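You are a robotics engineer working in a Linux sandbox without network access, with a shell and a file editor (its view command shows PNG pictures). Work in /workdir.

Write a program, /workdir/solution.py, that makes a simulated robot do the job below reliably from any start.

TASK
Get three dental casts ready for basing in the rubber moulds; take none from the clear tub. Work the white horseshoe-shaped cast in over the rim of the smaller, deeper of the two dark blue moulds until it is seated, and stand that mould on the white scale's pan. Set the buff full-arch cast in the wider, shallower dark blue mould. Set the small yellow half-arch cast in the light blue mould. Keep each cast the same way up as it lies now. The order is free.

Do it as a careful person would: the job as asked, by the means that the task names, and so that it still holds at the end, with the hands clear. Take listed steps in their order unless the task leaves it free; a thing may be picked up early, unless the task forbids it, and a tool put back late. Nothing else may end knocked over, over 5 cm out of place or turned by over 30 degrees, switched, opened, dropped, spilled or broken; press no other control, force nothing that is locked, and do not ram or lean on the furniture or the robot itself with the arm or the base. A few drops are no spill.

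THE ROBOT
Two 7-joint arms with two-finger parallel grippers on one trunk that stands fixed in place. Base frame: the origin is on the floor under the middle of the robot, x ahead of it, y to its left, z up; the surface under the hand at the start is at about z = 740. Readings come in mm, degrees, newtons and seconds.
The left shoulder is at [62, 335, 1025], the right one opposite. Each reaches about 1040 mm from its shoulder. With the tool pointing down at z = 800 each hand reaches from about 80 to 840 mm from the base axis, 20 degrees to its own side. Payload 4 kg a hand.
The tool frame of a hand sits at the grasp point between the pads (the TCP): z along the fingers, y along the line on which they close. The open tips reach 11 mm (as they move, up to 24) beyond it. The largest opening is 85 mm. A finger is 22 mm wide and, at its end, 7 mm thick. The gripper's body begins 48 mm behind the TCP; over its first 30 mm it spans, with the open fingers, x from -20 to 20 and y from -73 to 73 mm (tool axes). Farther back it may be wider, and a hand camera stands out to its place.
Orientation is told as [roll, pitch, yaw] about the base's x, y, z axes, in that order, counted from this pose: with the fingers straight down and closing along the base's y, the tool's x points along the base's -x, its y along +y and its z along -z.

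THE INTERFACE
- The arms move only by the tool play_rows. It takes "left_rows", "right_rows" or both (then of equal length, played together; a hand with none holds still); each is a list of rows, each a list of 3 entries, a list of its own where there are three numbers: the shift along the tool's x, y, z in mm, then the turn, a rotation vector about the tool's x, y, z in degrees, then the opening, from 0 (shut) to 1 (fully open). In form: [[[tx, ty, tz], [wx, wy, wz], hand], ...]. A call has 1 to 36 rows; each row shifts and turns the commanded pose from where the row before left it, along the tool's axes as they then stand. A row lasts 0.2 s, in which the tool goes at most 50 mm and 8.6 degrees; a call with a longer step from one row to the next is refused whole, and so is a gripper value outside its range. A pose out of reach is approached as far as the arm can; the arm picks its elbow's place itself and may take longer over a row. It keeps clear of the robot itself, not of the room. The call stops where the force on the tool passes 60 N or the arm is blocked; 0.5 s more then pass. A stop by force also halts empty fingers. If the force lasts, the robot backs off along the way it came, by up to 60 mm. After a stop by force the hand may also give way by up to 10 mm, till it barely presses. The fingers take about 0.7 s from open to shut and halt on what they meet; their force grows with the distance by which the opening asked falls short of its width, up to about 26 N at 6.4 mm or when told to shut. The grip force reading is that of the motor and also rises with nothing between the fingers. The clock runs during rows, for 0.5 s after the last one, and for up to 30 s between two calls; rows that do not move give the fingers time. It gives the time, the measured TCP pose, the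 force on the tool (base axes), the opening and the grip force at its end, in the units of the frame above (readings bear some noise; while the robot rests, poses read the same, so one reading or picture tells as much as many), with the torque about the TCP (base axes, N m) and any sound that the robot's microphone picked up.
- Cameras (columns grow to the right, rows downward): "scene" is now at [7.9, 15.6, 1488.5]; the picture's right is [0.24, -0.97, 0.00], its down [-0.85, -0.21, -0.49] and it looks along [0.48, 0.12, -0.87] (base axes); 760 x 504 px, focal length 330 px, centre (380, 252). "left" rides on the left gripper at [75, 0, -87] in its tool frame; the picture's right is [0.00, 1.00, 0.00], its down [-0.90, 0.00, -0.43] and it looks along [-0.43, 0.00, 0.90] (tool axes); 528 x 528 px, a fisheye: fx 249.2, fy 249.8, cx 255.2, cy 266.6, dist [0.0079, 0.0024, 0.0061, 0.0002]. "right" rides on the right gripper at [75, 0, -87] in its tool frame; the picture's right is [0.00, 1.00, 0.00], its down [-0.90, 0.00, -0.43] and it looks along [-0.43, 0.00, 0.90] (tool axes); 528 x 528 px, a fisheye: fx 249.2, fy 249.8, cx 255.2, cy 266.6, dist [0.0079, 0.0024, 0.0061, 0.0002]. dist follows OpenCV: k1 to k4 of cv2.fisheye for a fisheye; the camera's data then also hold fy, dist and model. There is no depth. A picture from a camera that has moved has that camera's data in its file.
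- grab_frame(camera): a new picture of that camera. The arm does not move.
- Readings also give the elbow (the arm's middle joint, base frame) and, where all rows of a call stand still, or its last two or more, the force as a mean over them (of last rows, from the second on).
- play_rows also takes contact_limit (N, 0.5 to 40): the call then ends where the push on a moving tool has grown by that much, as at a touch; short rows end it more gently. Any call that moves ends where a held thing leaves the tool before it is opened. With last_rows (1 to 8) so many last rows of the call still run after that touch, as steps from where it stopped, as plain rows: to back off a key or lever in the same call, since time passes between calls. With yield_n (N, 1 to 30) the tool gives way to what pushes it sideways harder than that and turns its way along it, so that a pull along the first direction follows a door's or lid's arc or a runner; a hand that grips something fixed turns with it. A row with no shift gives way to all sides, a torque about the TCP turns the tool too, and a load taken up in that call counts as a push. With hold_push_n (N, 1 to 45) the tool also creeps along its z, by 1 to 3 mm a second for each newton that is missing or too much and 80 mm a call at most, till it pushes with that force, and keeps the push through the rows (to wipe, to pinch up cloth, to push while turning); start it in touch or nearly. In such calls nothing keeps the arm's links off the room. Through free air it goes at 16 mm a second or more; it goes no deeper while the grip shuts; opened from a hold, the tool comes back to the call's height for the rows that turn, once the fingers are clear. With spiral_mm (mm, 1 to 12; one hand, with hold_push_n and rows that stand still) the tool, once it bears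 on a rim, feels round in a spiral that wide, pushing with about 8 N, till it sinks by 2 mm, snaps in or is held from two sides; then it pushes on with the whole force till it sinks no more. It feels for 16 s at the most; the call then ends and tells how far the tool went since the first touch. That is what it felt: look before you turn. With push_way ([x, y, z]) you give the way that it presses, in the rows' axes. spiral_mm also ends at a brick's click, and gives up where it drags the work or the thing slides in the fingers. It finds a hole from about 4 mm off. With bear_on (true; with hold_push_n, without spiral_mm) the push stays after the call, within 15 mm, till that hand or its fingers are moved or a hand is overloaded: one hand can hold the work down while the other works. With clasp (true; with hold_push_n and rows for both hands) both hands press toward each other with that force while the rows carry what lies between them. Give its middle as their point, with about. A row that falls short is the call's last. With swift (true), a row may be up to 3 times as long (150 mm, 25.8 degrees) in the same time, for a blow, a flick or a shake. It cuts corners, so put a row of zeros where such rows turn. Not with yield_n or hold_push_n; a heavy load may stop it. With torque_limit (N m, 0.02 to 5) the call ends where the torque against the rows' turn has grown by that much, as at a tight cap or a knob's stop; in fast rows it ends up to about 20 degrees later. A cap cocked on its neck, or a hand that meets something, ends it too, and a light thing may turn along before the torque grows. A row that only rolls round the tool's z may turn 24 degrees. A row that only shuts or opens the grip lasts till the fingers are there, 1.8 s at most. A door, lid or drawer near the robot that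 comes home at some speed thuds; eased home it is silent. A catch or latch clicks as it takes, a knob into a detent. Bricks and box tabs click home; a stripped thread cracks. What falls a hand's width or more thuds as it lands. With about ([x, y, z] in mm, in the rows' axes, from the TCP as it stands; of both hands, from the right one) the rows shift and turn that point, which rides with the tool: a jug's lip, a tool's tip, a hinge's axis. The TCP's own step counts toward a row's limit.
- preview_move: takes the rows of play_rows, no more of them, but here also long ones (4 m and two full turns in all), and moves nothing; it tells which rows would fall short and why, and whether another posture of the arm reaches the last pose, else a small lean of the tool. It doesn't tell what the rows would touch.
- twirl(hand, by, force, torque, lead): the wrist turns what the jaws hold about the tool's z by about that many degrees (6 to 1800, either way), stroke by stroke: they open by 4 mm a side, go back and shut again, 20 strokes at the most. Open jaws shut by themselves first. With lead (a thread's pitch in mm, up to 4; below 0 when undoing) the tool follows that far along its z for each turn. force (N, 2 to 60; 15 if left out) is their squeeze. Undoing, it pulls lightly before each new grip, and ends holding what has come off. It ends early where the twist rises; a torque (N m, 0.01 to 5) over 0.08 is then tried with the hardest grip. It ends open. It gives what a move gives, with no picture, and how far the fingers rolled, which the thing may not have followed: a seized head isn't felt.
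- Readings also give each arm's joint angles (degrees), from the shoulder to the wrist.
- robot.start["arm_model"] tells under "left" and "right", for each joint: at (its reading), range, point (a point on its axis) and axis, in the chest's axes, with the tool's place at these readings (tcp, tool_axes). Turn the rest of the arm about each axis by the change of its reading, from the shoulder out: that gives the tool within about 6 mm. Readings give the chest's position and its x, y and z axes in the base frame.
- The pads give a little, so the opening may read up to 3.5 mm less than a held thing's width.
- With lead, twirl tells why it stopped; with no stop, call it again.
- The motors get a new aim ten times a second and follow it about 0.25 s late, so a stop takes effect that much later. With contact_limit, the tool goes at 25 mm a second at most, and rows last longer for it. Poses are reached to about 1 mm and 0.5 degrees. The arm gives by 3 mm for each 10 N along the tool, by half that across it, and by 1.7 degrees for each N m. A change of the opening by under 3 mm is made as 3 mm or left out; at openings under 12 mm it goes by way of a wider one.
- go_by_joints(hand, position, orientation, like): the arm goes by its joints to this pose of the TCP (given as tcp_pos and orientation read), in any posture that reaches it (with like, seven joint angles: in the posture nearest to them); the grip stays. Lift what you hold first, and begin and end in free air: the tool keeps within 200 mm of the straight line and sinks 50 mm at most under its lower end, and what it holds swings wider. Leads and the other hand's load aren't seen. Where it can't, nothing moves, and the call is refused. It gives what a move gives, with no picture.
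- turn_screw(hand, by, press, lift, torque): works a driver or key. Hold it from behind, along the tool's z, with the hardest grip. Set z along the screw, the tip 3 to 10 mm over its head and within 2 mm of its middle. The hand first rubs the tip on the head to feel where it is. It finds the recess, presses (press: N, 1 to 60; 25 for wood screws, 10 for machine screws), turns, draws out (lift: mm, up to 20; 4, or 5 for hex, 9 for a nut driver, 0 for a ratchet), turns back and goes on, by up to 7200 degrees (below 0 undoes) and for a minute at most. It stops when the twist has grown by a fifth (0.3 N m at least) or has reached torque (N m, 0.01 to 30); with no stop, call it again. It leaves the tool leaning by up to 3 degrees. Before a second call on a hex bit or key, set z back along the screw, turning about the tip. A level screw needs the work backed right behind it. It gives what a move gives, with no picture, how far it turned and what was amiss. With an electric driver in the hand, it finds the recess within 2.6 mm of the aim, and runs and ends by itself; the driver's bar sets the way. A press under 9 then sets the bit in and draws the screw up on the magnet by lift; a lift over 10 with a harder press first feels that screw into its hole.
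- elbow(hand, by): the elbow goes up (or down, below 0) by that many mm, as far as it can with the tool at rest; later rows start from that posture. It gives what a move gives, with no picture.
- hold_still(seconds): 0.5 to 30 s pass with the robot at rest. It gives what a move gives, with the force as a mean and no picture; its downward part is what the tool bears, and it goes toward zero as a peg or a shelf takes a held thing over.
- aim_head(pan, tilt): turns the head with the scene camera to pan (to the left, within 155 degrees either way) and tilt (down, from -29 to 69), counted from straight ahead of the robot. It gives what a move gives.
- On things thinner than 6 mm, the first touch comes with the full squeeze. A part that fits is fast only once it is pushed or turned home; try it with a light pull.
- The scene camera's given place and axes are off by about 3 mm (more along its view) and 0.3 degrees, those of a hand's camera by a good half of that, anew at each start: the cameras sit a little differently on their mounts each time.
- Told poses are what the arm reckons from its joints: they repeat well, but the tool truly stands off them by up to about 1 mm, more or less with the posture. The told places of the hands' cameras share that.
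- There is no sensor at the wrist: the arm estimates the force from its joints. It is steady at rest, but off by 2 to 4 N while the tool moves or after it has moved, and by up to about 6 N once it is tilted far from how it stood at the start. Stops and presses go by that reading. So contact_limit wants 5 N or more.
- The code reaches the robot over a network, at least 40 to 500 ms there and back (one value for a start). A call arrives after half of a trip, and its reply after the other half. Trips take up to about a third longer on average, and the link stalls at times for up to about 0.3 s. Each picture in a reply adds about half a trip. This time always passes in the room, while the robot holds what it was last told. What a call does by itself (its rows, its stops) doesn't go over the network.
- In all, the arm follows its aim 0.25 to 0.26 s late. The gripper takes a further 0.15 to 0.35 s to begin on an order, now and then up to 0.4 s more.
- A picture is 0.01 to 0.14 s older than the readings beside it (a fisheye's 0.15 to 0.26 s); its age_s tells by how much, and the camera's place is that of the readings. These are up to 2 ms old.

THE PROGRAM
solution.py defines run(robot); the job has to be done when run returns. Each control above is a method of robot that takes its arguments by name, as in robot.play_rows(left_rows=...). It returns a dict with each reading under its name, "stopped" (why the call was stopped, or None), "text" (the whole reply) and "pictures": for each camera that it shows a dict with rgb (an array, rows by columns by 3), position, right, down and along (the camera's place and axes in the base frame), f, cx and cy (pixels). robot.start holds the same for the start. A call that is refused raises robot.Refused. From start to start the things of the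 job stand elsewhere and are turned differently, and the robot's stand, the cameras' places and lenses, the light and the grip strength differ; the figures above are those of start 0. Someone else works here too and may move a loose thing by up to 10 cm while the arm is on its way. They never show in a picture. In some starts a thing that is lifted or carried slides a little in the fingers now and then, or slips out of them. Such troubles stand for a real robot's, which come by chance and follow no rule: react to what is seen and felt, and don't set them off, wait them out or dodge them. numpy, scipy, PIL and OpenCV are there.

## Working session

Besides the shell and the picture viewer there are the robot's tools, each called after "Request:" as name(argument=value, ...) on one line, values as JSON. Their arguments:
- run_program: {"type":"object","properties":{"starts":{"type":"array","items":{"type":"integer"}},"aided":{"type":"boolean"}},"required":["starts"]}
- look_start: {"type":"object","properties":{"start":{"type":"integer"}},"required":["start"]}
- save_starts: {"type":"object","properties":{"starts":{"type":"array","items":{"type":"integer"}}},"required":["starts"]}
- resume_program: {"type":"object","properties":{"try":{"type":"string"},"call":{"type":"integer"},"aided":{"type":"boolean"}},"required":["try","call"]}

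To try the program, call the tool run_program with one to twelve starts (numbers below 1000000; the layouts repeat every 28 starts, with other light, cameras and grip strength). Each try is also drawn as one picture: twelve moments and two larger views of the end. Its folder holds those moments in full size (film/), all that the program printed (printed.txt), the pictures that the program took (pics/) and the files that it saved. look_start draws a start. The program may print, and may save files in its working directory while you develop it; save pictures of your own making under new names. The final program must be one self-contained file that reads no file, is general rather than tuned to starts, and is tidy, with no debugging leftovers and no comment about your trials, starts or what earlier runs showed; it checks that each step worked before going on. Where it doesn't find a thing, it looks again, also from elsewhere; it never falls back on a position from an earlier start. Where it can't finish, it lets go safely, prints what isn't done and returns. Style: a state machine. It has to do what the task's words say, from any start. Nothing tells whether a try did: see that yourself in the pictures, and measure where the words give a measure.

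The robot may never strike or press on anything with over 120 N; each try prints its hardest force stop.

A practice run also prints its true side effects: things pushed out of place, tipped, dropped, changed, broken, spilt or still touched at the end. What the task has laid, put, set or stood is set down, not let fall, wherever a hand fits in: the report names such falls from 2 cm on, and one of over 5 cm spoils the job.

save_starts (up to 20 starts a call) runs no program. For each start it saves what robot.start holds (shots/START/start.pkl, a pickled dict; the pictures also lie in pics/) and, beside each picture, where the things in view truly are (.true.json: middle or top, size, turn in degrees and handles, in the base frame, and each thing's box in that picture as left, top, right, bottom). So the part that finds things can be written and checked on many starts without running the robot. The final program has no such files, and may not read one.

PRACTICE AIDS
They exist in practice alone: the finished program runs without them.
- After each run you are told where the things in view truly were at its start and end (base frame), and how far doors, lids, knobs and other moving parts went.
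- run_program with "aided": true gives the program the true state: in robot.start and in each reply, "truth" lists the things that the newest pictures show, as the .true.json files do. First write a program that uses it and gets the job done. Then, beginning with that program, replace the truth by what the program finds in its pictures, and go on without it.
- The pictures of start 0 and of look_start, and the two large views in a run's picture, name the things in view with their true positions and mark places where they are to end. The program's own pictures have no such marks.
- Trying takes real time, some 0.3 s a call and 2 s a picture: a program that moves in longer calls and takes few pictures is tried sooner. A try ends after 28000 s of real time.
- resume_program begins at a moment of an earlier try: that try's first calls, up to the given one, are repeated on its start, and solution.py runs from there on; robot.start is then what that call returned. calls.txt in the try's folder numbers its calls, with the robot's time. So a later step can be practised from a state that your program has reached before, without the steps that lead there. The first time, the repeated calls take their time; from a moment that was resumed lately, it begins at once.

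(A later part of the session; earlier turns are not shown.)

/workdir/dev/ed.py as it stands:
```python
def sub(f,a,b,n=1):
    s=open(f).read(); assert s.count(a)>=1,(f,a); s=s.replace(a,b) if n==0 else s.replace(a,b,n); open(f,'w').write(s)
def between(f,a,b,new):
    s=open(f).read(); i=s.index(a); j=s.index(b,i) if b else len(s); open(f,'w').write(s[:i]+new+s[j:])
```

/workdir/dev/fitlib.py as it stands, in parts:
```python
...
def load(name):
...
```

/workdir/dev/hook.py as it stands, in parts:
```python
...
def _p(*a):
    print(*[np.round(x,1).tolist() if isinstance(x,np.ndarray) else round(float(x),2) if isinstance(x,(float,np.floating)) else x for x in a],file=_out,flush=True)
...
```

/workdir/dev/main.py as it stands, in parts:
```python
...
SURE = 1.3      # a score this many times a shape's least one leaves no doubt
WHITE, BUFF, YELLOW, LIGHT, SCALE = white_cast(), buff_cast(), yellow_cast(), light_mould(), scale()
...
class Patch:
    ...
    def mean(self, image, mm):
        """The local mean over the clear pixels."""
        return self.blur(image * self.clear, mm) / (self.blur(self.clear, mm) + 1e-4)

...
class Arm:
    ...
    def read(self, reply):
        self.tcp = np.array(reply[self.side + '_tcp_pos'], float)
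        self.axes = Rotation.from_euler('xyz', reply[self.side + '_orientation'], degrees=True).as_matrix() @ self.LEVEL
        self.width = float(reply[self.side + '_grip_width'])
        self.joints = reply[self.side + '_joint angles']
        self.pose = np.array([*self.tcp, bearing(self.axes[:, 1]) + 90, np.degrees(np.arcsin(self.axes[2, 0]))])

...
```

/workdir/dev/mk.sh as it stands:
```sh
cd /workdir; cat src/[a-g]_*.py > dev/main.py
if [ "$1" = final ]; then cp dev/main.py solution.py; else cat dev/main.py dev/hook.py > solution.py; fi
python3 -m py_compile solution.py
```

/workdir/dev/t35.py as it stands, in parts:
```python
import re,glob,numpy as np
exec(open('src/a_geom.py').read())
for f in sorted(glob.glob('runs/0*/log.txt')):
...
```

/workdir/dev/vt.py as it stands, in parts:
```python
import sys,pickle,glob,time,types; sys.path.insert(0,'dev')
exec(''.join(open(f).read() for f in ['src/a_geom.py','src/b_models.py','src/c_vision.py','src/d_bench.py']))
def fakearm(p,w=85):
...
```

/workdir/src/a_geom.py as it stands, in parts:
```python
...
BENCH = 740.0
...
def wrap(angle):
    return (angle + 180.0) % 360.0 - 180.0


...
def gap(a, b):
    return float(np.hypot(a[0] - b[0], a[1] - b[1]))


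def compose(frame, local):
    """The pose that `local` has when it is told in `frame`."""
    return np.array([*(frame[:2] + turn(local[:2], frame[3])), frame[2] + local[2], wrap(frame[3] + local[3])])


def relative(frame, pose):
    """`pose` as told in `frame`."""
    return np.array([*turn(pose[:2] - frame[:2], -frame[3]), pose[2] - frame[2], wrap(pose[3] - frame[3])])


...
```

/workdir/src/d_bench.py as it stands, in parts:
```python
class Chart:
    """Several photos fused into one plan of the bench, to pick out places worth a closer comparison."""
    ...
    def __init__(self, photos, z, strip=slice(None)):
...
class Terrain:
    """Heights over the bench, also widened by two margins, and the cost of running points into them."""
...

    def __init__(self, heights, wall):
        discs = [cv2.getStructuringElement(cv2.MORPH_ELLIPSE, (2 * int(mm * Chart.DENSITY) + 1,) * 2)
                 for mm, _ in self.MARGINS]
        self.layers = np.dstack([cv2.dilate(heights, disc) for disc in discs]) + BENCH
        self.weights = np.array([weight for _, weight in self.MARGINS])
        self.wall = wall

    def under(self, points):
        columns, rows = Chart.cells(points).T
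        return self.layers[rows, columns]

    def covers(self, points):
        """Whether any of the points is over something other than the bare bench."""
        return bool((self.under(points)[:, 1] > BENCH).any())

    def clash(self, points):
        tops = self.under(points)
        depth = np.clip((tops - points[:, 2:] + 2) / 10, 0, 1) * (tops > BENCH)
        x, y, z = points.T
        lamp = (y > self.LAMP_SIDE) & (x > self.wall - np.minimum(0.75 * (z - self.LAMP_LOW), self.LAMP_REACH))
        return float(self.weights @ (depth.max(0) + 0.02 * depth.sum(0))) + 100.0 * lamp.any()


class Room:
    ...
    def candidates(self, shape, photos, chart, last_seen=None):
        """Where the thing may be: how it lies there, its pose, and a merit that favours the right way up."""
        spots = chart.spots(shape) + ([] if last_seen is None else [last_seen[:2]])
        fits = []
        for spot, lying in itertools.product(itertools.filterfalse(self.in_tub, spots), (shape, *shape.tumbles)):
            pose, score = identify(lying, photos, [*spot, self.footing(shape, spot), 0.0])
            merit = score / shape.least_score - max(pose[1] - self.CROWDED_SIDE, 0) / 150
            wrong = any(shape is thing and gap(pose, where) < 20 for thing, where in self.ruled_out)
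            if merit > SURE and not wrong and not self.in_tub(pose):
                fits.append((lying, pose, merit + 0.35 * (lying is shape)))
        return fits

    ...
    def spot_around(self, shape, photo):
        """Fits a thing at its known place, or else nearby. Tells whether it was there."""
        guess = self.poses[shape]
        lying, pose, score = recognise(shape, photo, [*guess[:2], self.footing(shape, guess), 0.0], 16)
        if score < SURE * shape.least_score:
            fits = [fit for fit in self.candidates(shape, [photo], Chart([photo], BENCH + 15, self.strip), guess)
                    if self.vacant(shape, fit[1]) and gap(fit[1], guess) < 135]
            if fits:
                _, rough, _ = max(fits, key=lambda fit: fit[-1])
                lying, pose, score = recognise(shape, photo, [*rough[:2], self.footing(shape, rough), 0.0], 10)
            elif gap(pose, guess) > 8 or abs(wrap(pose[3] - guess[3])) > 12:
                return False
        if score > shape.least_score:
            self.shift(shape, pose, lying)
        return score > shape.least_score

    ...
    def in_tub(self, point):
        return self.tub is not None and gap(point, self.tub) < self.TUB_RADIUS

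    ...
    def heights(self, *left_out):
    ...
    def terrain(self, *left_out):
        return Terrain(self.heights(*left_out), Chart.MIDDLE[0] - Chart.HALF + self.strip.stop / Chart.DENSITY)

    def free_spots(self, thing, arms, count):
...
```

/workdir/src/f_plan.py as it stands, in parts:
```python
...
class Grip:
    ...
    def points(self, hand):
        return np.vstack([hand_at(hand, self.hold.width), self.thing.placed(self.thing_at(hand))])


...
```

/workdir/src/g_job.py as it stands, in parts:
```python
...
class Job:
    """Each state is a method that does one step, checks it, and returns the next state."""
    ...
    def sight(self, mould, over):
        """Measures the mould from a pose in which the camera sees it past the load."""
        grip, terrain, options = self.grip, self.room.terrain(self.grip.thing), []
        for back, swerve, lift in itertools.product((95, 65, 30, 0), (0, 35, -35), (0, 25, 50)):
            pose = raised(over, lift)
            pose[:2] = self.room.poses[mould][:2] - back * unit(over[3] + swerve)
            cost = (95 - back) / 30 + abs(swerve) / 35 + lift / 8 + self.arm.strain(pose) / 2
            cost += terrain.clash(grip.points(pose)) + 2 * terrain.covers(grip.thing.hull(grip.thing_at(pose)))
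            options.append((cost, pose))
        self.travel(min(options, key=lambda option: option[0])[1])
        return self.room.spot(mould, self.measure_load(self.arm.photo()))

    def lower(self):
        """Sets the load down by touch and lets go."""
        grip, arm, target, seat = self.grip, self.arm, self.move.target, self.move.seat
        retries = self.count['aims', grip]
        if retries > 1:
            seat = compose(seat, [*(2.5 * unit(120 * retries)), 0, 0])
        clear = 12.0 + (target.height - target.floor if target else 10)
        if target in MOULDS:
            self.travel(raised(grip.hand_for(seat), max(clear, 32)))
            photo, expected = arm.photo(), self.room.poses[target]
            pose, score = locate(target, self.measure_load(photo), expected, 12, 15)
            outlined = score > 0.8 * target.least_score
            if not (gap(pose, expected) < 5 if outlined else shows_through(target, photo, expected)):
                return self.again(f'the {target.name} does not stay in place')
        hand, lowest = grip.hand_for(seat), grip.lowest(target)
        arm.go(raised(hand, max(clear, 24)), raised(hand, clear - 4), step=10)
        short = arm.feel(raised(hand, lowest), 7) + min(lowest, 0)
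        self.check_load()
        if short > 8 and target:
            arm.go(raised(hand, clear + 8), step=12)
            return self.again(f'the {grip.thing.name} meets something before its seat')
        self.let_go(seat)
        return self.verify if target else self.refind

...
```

```bash
cd /workdir && python3 - <<'E'
import re,glob,collections
R=collections.defaultdict(list)
for f in sorted(glob.glob('runs/0[123]*/log.txt')):
    cur=None;st=None; lines=open(f).read().split('\n')
    for i,l in enumerate(lines):
        m=re.match(r'\s+see \d+ (\w+) \w+ HAND',l)
        if m: cur=m[1]; mould=' mould' in lines[i+1] and 'see' in lines[i+1]
        if l and not l.startswith(' '): st=l.split()[0]
        if st=='lower' and 'feel 7' in l and cur and mould:
            left=float(l.split()[3])
            R[cur].append((left,f[5:-8].replace('_start','/'),'touch' in l,any('!!' in x for x in lines[i:i+8])))
for k,v in R.items(): print(k,len(v),[x for x in sorted(v) if x[0]>1.5])
E
```

```text
yellow 78 [(7.06, '022/12', True, True), (8.41, '025/21', True, True), (8.81, '025/21', True, False), (8.81, '025/21', True, False), (9.21, '025/21', True, False), (17.55, '022/12', True, True), (19.73, '023/12', True, True), (21.95, '032/9', True, True), (22.25, '031/9', True, True), (22.31, '025/21', True, True), (22.45, '024/12', True, True)]
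buff 71 [(1.73, '034/220', False, False), (2.28, '011/24', False, False), (3.11, '032/9', False, True), (17.84, '024/16', True, False), (18.14, '024/0', True, False), (23.9, '025/0', True, False), (26.35, '030/16', True, True)]
white 68 [(7.2, '034/219', True, True), (9.2, '025/2', True, False), (29.86, '024/12', True, True), (35.34, '024/7', True, False), (37.64, '025/9', True, False), (37.96, '025/21', True, False), (40.66, '024/16', True, False)]
```

```bash
cd /workdir && python3 - <<'E'
exec(open('dev/ed.py').read())
f='src/d_bench.py'
sub(f,"def __init__(self, heights, wall):","def __init__(self, heights, edge, wall):")
sub(f,"        self.wall = wall\n","        self.edge, self.wall = edge, wall\n")
between(f,"    def covers(self, points):","    def clash(",'''    def hazard(self, points):
        """How bad a place this is for a load to fall: 0 over the bare bench, 1 over other things, more at the edge."""
        brink = np.clip((self.edge + 40 - points[:, 0].mean()) / 12, 0, 8)
        return float((self.under(points)[:, 1] > BENCH).any() + brink)

''')
sub(f,"""        return Terrain(self.heights(*left_out), Chart.MIDDLE[0] - Chart.HALF + self.strip.stop / Chart.DENSITY)
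""","""        edge, wall = Chart.MIDDLE[0] - Chart.HALF + np.array([self.strip.start, self.strip.stop]) / Chart.DENSITY
        return Terrain(self.heights(*left_out), edge, wall)
""")
sub(f,"""            if merit > SURE and not wrong and not self.in_tub(pose):
""","""            needed = 1.0 if lying is shape and last_seen is not None and agree(pose, last_seen) else SURE
            if merit > needed and not wrong and not self.in_tub(pose):
""")
sub(f,"elif gap(pose, guess) > 8 or abs(wrap(pose[3] - guess[3])) > 12:","elif not agree(pose, guess):")
sub('src/a_geom.py','''def compose(frame, local):''','''def agree(a, b):
    """Whether two sightings tell of the same pose."""
    return gap(a, b) < 8 and abs(wrap(a[3] - b[3])) < 12


def compose(frame, local):''')
sub('src/f_plan.py',"terrain.covers(","terrain.hazard(")
f='src/g_job.py'
sub(f,"terrain.covers(","terrain.hazard(")
sub(f,"(95, 65, 30, 0), (0, 35, -35), (0, 25, 50))","(95, 65, 30, 0), range(-90, 91, 15), (0, 25, 50))")
sub(f,"if short > 8 and target:","if target and short > (8 if target is SCALE else 5):")
E
cat >> dev/hook.py <<'E'
_sight=Job.sight
def _sg(self,mould,over):
    r=_sight(self,mould,over); t=self.room.terrain()
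    _p('    sight',relative(self.arm.pose,self.room.poses[mould])[:3].round(),'edge',t.edge,'x',self.arm.tcp[0],r); return r
Job.sight=_sg
E
sh dev/mk.sh; awk 'length>120' src/*.py; python3 - <<'E'
import json,glob
for s in range(28):
    f=glob.glob('/workdir/shots/%d/pics/*scene.true.json'%s) or glob.glob('/workdir/shots/%d/*scene*.true.json'%s)
    T={}
    for g in glob.glob('/workdir/shots/%d/**/*.true.json'%s,recursive=True):
        j=json.load(open(g)); j=j if isinstance(j,list) else [v for v in j.values() if isinstance(v,list)][0]
        for t in j: T[t['name']]=t
    try: px=T['kitchen scale pan']['top'][0]; print(s,[round(T[n]['centre'][0]-px+255) for n in ('small base former','medium base former','large base former')],end='; ')
    except Exception as e: print(s,e)
E
```

```text
0 [69, 232, 432]; 1 [156, 240, 304]; 2 [52, 286, 238]; 3 [200, 388, 485]; 4 [25, 283, 225]; 5 [44, 107, 440]; 6 [44, 48, 239]; 7 [126, 186, 312]; 8 [225, 237, 408]; 9 [62, 268, 398]; 10 [102, 114, 512]; 11 [165, 273, 420]; 12 [182, 62, 59]; 13 [323, 273, 498]; 14 [82, 105, 240]; 15 [92, 65, 235]; 16 [104, 24, 315]; 17 [249, 284, 443]; 18 [106, 216, 497]; 19 [35, 158, 458]; 20 [33, 385, 384]; 21 [158, 38, 326]; 22 [38, 254, 431]; 23 [104, 196, 467]; 24 [45, 340, 162]; 25 [142, 336, 459]; 26 [82, 72, 479]; 27 [58, 75, 214]; 
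```

```bash
cd /workdir && wc -l src/*.py && cat dev/mk.sh && ls runs 2>/dev/null | tail -5; ls
```

```text
   91 src/a_geom.py
  198 src/b_models.py
  260 src/c_vision.py
  327 src/d_bench.py
  135 src/e_arm.py
  202 src/f_plan.py
  361 src/g_job.py
 1574 total
cd /workdir; cat src/[a-g]_*.py > dev/main.py
if [ "$1" = final ]; then cp dev/main.py solution.py; else cat dev/main.py dev/hook.py > solution.py; fi
python3 -m py_compile solution.py
034_start219
034_start220
034_start221
034_start222
034_start223
__pycache__
dev
pics
runs
shots
solution.py
src
start0
view
```

```bash
cd /workdir && cat src/g_job.py
```

```text
# ---------------------------------------------------------------- the state machine

VIEWPOINTS = {'left': [(470, 270, 950, 0, 0), (680, 330, 930, 0, 20), (730, 90, 930, -20, 25)],
              'right': [(430, -80, 950, 30, 0), (680, -110, 930, 20, 20)]}
VIEW_SHIFTS = [(0, 0, 0, 0, 0), (-45, -50, 0, -25, 0), (-20, 45, -15, 20, 0)]


class Job:
    """Each state is a method that does one step, checks it, and returns the next state."""

    MOST_TRIES, MOST_SETBACKS, MOST_SURVEYS = 12, 20, 26

    def __init__(self, robot):
        self.robot = robot
        self.arms = [Arm(robot, 'left'), Arm(robot, 'right')]
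        self.room = Room()
        self.planner = Planner(self.room, self.arms)
        self.count = Counter()
        self.checked = set()    # things seen in their seats from close by
        self.changed = False    # whether anything was handled since the last survey
        self.task = self.move = self.arm = self.grip = None
        self.taken_at = None    # the hand's pose when it closed on its load
        self.first_seen = None  # a photo of the load at that moment, and its pose in it

    def run(self):
        state = self.start
        while state:
            try:
                state = state()
            except (Setback, self.robot.Refused) as trouble:
                print('Setback:', trouble)
                self.count['setbacks'] += 1
                state = self.recover if self.count['setbacks'] <= self.MOST_SETBACKS + 3 else self.report

    # -- helpers

    def done(self, task):
        return task.thing in self.checked and self.room.in_place(task)

    def travel(self, goal):
        held = (self.grip.thing,) if self.grip else ()
        self.arm.go(*route(self.arm, goal, self.room.terrain(*held), self.grip), step=30 if held else 42)

    def use(self, arm):
        """Makes this the working arm; the other one rests out of its way."""
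        if self.arm not in (None, arm):
            self.travel(self.arm.rest)
            if self.arm.contorted():
                self.arm.home()
        self.arm = arm

    def check_load(self):
        if self.arm.lost or self.arm.width < 0.5 * self.grip.width:
            raise Setback(f'the {self.grip.thing.name} is not in the hand')

    def measure_load(self, photo):
        """Follows the load as it slides in the fingers. Gives the photo without it."""
        self.check_load()
        grip, arm = self.grip, self.arm
        lying, (first_photo, first_pose) = self.room.lying[grip.thing], self.first_seen
        unslid = compose(arm.pose, relative(self.taken_at, first_pose))
        pose, likeness = follow(lying, first_photo, first_pose, photo, unslid)
        score = np.inf
        if likeness < 0.3 + 0.02 * np.linalg.norm(pose[:3] - unslid[:3]):
            pose, score = locate(lying, photo, grip.thing_at(arm.pose), 14, 20, free_height=True)
        if score > 1.5 * lying.least_score:
            grip.local = relative(arm.pose, pose)
        elif score < lying.least_score and abs(arm.width - grip.width) > 4 and self.move.target:
            raise Setback(f'the {grip.thing.name} does not sit well in the hand')
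        return photo.without(grip.thing.placed(grip.thing_at(arm.pose)))

    # -- states

    def start(self):
        for arm in reversed(self.arms):
            arm.home()
        return self.survey

    def survey(self):
        """Photographs the bench with all three cameras, each time from a little elsewhere."""
        self.use(None)
        shift = np.array(VIEW_SHIFTS[self.count['surveys'] % len(VIEW_SHIFTS)], float)
        self.count['surveys'] += 1
        self.robot.aim_head(pan=8.0, tilt=52.0)
        photos = [Photo(self.robot.grab_frame(camera='scene')['pictures']['scene']), self.arms[0].photo()]
        for arm in self.arms:
            self.arm = arm
            for viewpoint in VIEWPOINTS[arm.side]:
                arm.go(viewpoint + shift)
                photos.append(arm.photo())
            arm.go(arm.rest)
        self.arm = None
        self.room.study(photos)
        self.changed = False
        return self.choose

    def choose(self):
        """Picks the next open task and plans a move for it. A cramped one waits: the others may make room."""
        waiting = [task for task in TASKS if not self.done(task) and self.count[task.thing] < self.MOST_TRIES]
        options = []
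        for task in waiting:
            if not {task.thing, task.target} <= set(self.room.poses):
                continue
            if task.thing is DEEP and any(other.target is DEEP for other in waiting):
                continue
            if self.room.in_place(task):
                self.task = task
                self.count[task.thing] += 1
                return self.verify
            move = self.planner.plan(task)
            if move:
                options.append((move, task))
                if move.cost < EASY_COST:
                    break
        if options:
            self.move, self.task = min(options, key=lambda option: option[0].cost)
            self.count[self.task.thing] += 1
            return self.approach
        if waiting and not self.changed:
            self.count['searches'] += 1
            self.room.ruled_out.clear()
        look_again = self.changed or (waiting and self.count['searches'] <= 4)
        return self.survey if look_again and self.count['surveys'] < self.MOST_SURVEYS else self.finish

    def approach(self):
        """Hovers over the thing and measures it, till the hand stands where the plan wants it."""
        for _ in range(6):
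            grip = self.move.grip
            self.use(grip.arm)
            self.arm.set_opening(grip.hold.opening)
            expected, lying = self.room.poses[grip.thing], self.room.lying[grip.thing]
            self.travel(grip.hover_for(expected))
            if not self.room.spot(grip.thing, self.arm.photo()):
                self.room.ruled_out.append((grip.thing, expected))
                raise Setback(f'the {grip.thing.name} is not where it was seen')
            offset = relative(expected, self.room.poses[grip.thing])
            slack = 16 if self.room.props(grip.thing) or lying.roll else 8
            if np.hypot(*offset[:2]) < slack and abs(offset[3]) < slack and self.room.lying[grip.thing] is lying:
                return self.grasp
            if self.room.in_place(self.task):
                return self.verify
            self.move = self.planner.plan(self.task, self.arm)
            if not self.move:
                break
        raise Setback('found no steady way to the next grip')

    def grasp(self):
        """Closes on the thing, notes how it sits in the fingers, and lifts it."""
        grip, arm, room = self.move.grip, self.arm, self.room
        thing, hold, lying = grip.thing, grip.hold, room.lying[grip.thing]
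        hand, props = grip.hand_for(room.poses[thing]), room.props(thing)
        hollow = thing is DEEP and not room.riders(DEEP)
        self.changed = True
        arm.go(raised(hand, HOVER), raised(hand, HOVER - 5 if props else lying.height - hold.low + 6), step=15)
        if arm.feel(hand, 9) < 3.5 or props:
            arm.set_opening(hold.width - 10 if hollow else 0)
        if arm.opening == hold.opening or arm.width < (6 if props else hold.width - 12):
            arm.set_opening(hold.opening)
            arm.go(raised(hand, HOVER), step=15)
            raise Setback(f'the fingers find no hold on the {thing.name}')
        self.grip, self.taken_at, grip.width = grip, arm.pose, arm.width
        self.checked.discard(thing)
        photo = arm.photo()
        pose, score = locate(lying, photo, room.poses[thing], 10, 20)
        pose = pose if score > 1.5 * lying.least_score else room.poses[thing]
        grip.local, self.first_seen = relative(arm.pose, pose), (photo, pose)
        arm.go(raised(arm.pose, HOVER), step=12)
        self.check_load()
        for base in set(props) & set(MOULDS):
            photo = arm.photo()
            standing, lifted = (locate(base, photo, raised(room.poses[base], z), 10, 15)[1] for z in (0, HOVER))
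            if lifted > max(standing, base.least_score):
                raise Setback(f'the {base.name} comes up with the {thing.name}')
        return self.carry if self.move.release is None else self.turn_over

    def turn_over(self):
        """Swings an overturned cast about its length, so that it settles on its base when it is let go."""
        thing, release = self.grip.thing, self.move.release
        self.travel(raised(release, HOVER))
        self.arm.feel(raised(release, -14), 7)
        self.check_load()
        self.arm.set_opening(Arm.FULL)
        self.let_go(np.array([*release[:2], BENCH, release[3]]))
        self.stand_over(thing)
        return self.refind

    def refind(self):
        """Finds the thing again under the hand, before the next move is planned."""
        thing = self.move.grip.thing
        self.room.lying[thing] = thing
        if not self.room.spot(thing, self.arm.photo()):
            raise Setback(f'the {thing.name} is not where the hand left it')
        return self.choose

    def carry(self):
        """Brings the load next to its target, measures both in one photo, and lines them up."""
        grip, arm, target = self.grip, self.arm, self.move.target
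        for _ in range(5):
            over = raised(grip.hand_for(self.move.seat), BENCH + HOVER - self.move.seat[2])
            if target is None:
                self.travel(over)
                self.measure_load(arm.photo())
                return self.lower
            expected = self.room.poses[target]
            if target is SCALE:
                self.travel(over)
                self.room.spot(target, self.measure_load(arm.photo()))
            elif not any(self.sight(target, raised(over, lift)) for lift in (0, 60)):
                raise Setback(f'the {target.name} is not where it was seen')
            seats = [seat._replace(cost=seat.cost + abs(wrap(seat.pose[3] - self.move.seat[3])) / 10)
                     for seat in seats_of(self.task, self.room.poses[target])]
            self.move = best_seat(grip, target, seats, self.room.terrain(grip.thing, target), 80.0)
            if not self.move.grip:
                break
            if gap(expected, self.room.poses[target]) < 20:
                return self.lower
        raise Setback(f'this grip cannot set the {grip.thing.name} in place')

    def sight(self, mould, over):
        """Measures the mould from a pose in which the camera sees it past the load."""
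        grip, terrain, options = self.grip, self.room.terrain(self.grip.thing), []
        for back, swerve, lift in itertools.product((95, 65, 30, 0), range(-90, 91, 15), (0, 25, 50)):
            pose = raised(over, lift)
            pose[:2] = self.room.poses[mould][:2] - back * unit(over[3] + swerve)
            cost = (95 - back) / 30 + abs(swerve) / 35 + lift / 8 + self.arm.strain(pose) / 2
            cost += terrain.clash(grip.points(pose)) + 2 * terrain.hazard(grip.thing.hull(grip.thing_at(pose)))
            options.append((cost, pose))
        self.travel(min(options, key=lambda option: option[0])[1])
        return self.room.spot(mould, self.measure_load(self.arm.photo()))

    def lower(self):
        """Sets the load down by touch and lets go."""
        grip, arm, target, seat = self.grip, self.arm, self.move.target, self.move.seat
        retries = self.count['aims', grip]
        if retries > 1:
            seat = compose(seat, [*(2.5 * unit(120 * retries)), 0, 0])
        clear = 12.0 + (target.height - target.floor if target else 10)
        if target in MOULDS:
            self.travel(raised(grip.hand_for(seat), max(clear, 32)))
            photo, expected = arm.photo(), self.room.poses[target]
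            pose, score = locate(target, self.measure_load(photo), expected, 12, 15)
            outlined = score > 0.8 * target.least_score
            if not (gap(pose, expected) < 5 if outlined else shows_through(target, photo, expected)):
                return self.again(f'the {target.name} does not stay in place')
        hand, lowest = grip.hand_for(seat), grip.lowest(target)
        arm.go(raised(hand, max(clear, 24)), raised(hand, clear - 4), step=10)
        short = arm.feel(raised(hand, lowest), 7) + min(lowest, 0)
        self.check_load()
        if target and short > (8 if target is SCALE else 5):
            arm.go(raised(hand, clear + 8), step=12)
            return self.again(f'the {grip.thing.name} meets something before its seat')
        self.let_go(seat)
        return self.verify if target else self.refind

    def again(self, why):
        self.count['aims', self.grip] += 1
        if self.count['aims', self.grip] > 4:
            raise Setback(why)
        return self.carry

    def let_go(self, pose):
        grip, self.grip = self.grip, None
        self.arm.set_opening(max(self.arm.width, grip.hold.width) + 8)
        self.room.shift(grip.thing, pose)
        self.arm.go(raised(self.arm.pose, HOVER), step=10)

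    def verify(self):
        """Looks from close by whether the thing sits in its seat."""
        task, room = self.task, self.room
        if self.arm is None or gap(self.arm.pose, room.poses[task.thing]) > 60:
            self.stand_over(task.thing)
        photo = self.arm.photo()
        room.spot(task.target, photo)
        if not room.spot(task.thing, photo):
            raise Setback(f'the {task.thing.name} is not seen where it was set')
        if not room.in_place(task):
            return self.choose
        if task.thing is WHITE:
            return self.press
        self.checked.add(task.thing)
        return self.choose

    def stand_over(self, thing):
        pose, terrain = self.room.poses[thing], self.room.terrain()
        options = []
        for arm, heading, tilt in itertools.product(self.arms, range(-90, 91, 30), TILTS):
            hand = np.array([*pose[:2], pose[2] + 80, heading, tilt])
            options.append((tilt / 20 + arm.strain(hand) + terrain.clash(hand_at(hand, arm.opening)), arm, hand))
        _, arm, hand = min(options, key=lambda option: option[0])
        self.use(arm)
        self.travel(hand)

    def press(self):
        """Presses the white cast home with the finger tips, on both rows of molars and on the front teeth."""
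        room, seated = self.room, True
        seat = np.array([*seats_of(self.task, room.poses[DEEP])[0].pose[:3], room.poses[WHITE][3]])
        terrain = room.terrain(DEEP)
        self.changed = True
        for hold in PRESSES:
            grips = [Grip(arm, WHITE, hold, flip, tilt) for arm in self.arms for flip in (0, 180) for tilt in TILTS]
            grip = min(grips, key=lambda grip: grip.tilt / 10 + 5 * (grip.arm is not self.arm)
                       + abs(wrap(grip.hand_for(seat)[3] - self.arm.pose[3])) / 180
                       + standing_cost(grip.arm, grip.hand_for(seat), hold.opening, terrain, np.inf))
            hand = grip.hand_for(seat)
            self.use(grip.arm)
            self.arm.set_opening(hold.opening)
            self.travel(raised(hand, 22))
            for force in (10, 25):
                proud = self.arm.feel(raised(hand, -8), force) - 8
                if proud < 2.5:
                    break
            seated = seated and -5 < proud < 2.5
            self.arm.go(raised(hand, 22), step=10)
        self.arm.go(raised(hand, HOVER), step=15)
        if not seated:
            self.count[WHITE] += 2
            raise Setback('the white cast is not seated')
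        self.checked.add(WHITE)
        return self.choose

    def recover(self):
        """Sets down whatever is held, lifts the hand clear, and starts over from a new look at the bench."""
        arm, grip = self.arm, self.grip
        self.changed = True
        if self.move and self.move.grip:
            self.planner.distrust(self.move.grip)
        self.move = None
        if grip:
            arm.play(arm.still(5))
        if grip and arm.width > 2:
            if self.taken_at is not None:
                spot, self.taken_at = self.taken_at, None
                self.travel(raised(spot, HOVER))
            arm.feel(raised(arm.pose, BENCH - 12 - grip.thing_at(arm.pose)[2]), 7)
            self.let_go(grip.thing_at(arm.pose))
        elif arm:
            self.grip = None
            arm.play(arm.rows([raised(arm.pose, max(BENCH + 90 - arm.tcp[2], 0))], 15))
        if arm and (arm.contorted() or arm.strain(arm.pose) == np.inf or self.room.clutter is None):
            safe = raised(arm.pose, max(950 - arm.tcp[2], 0))
            safe[0] = min(safe[0], 620)
            arm.play(arm.rows([raised(arm.pose, 40), safe], 30))
            arm.home()
            self.arm = None
        return self.survey if self.count['setbacks'] <= self.MOST_SETBACKS else self.finish

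    def finish(self):
        self.use(None)
        return self.report

    def report(self):
        undone = [task for task in TASKS if not self.done(task)]
        for task in undone:
            print(f'Not done: the {task.thing.name} is not set in place on the {task.target.name}.')
        if not undone:
            print('Done: the three casts are in their moulds, and the deep mould stands on the scale.')


def run(robot):
    Job(robot).run()
```

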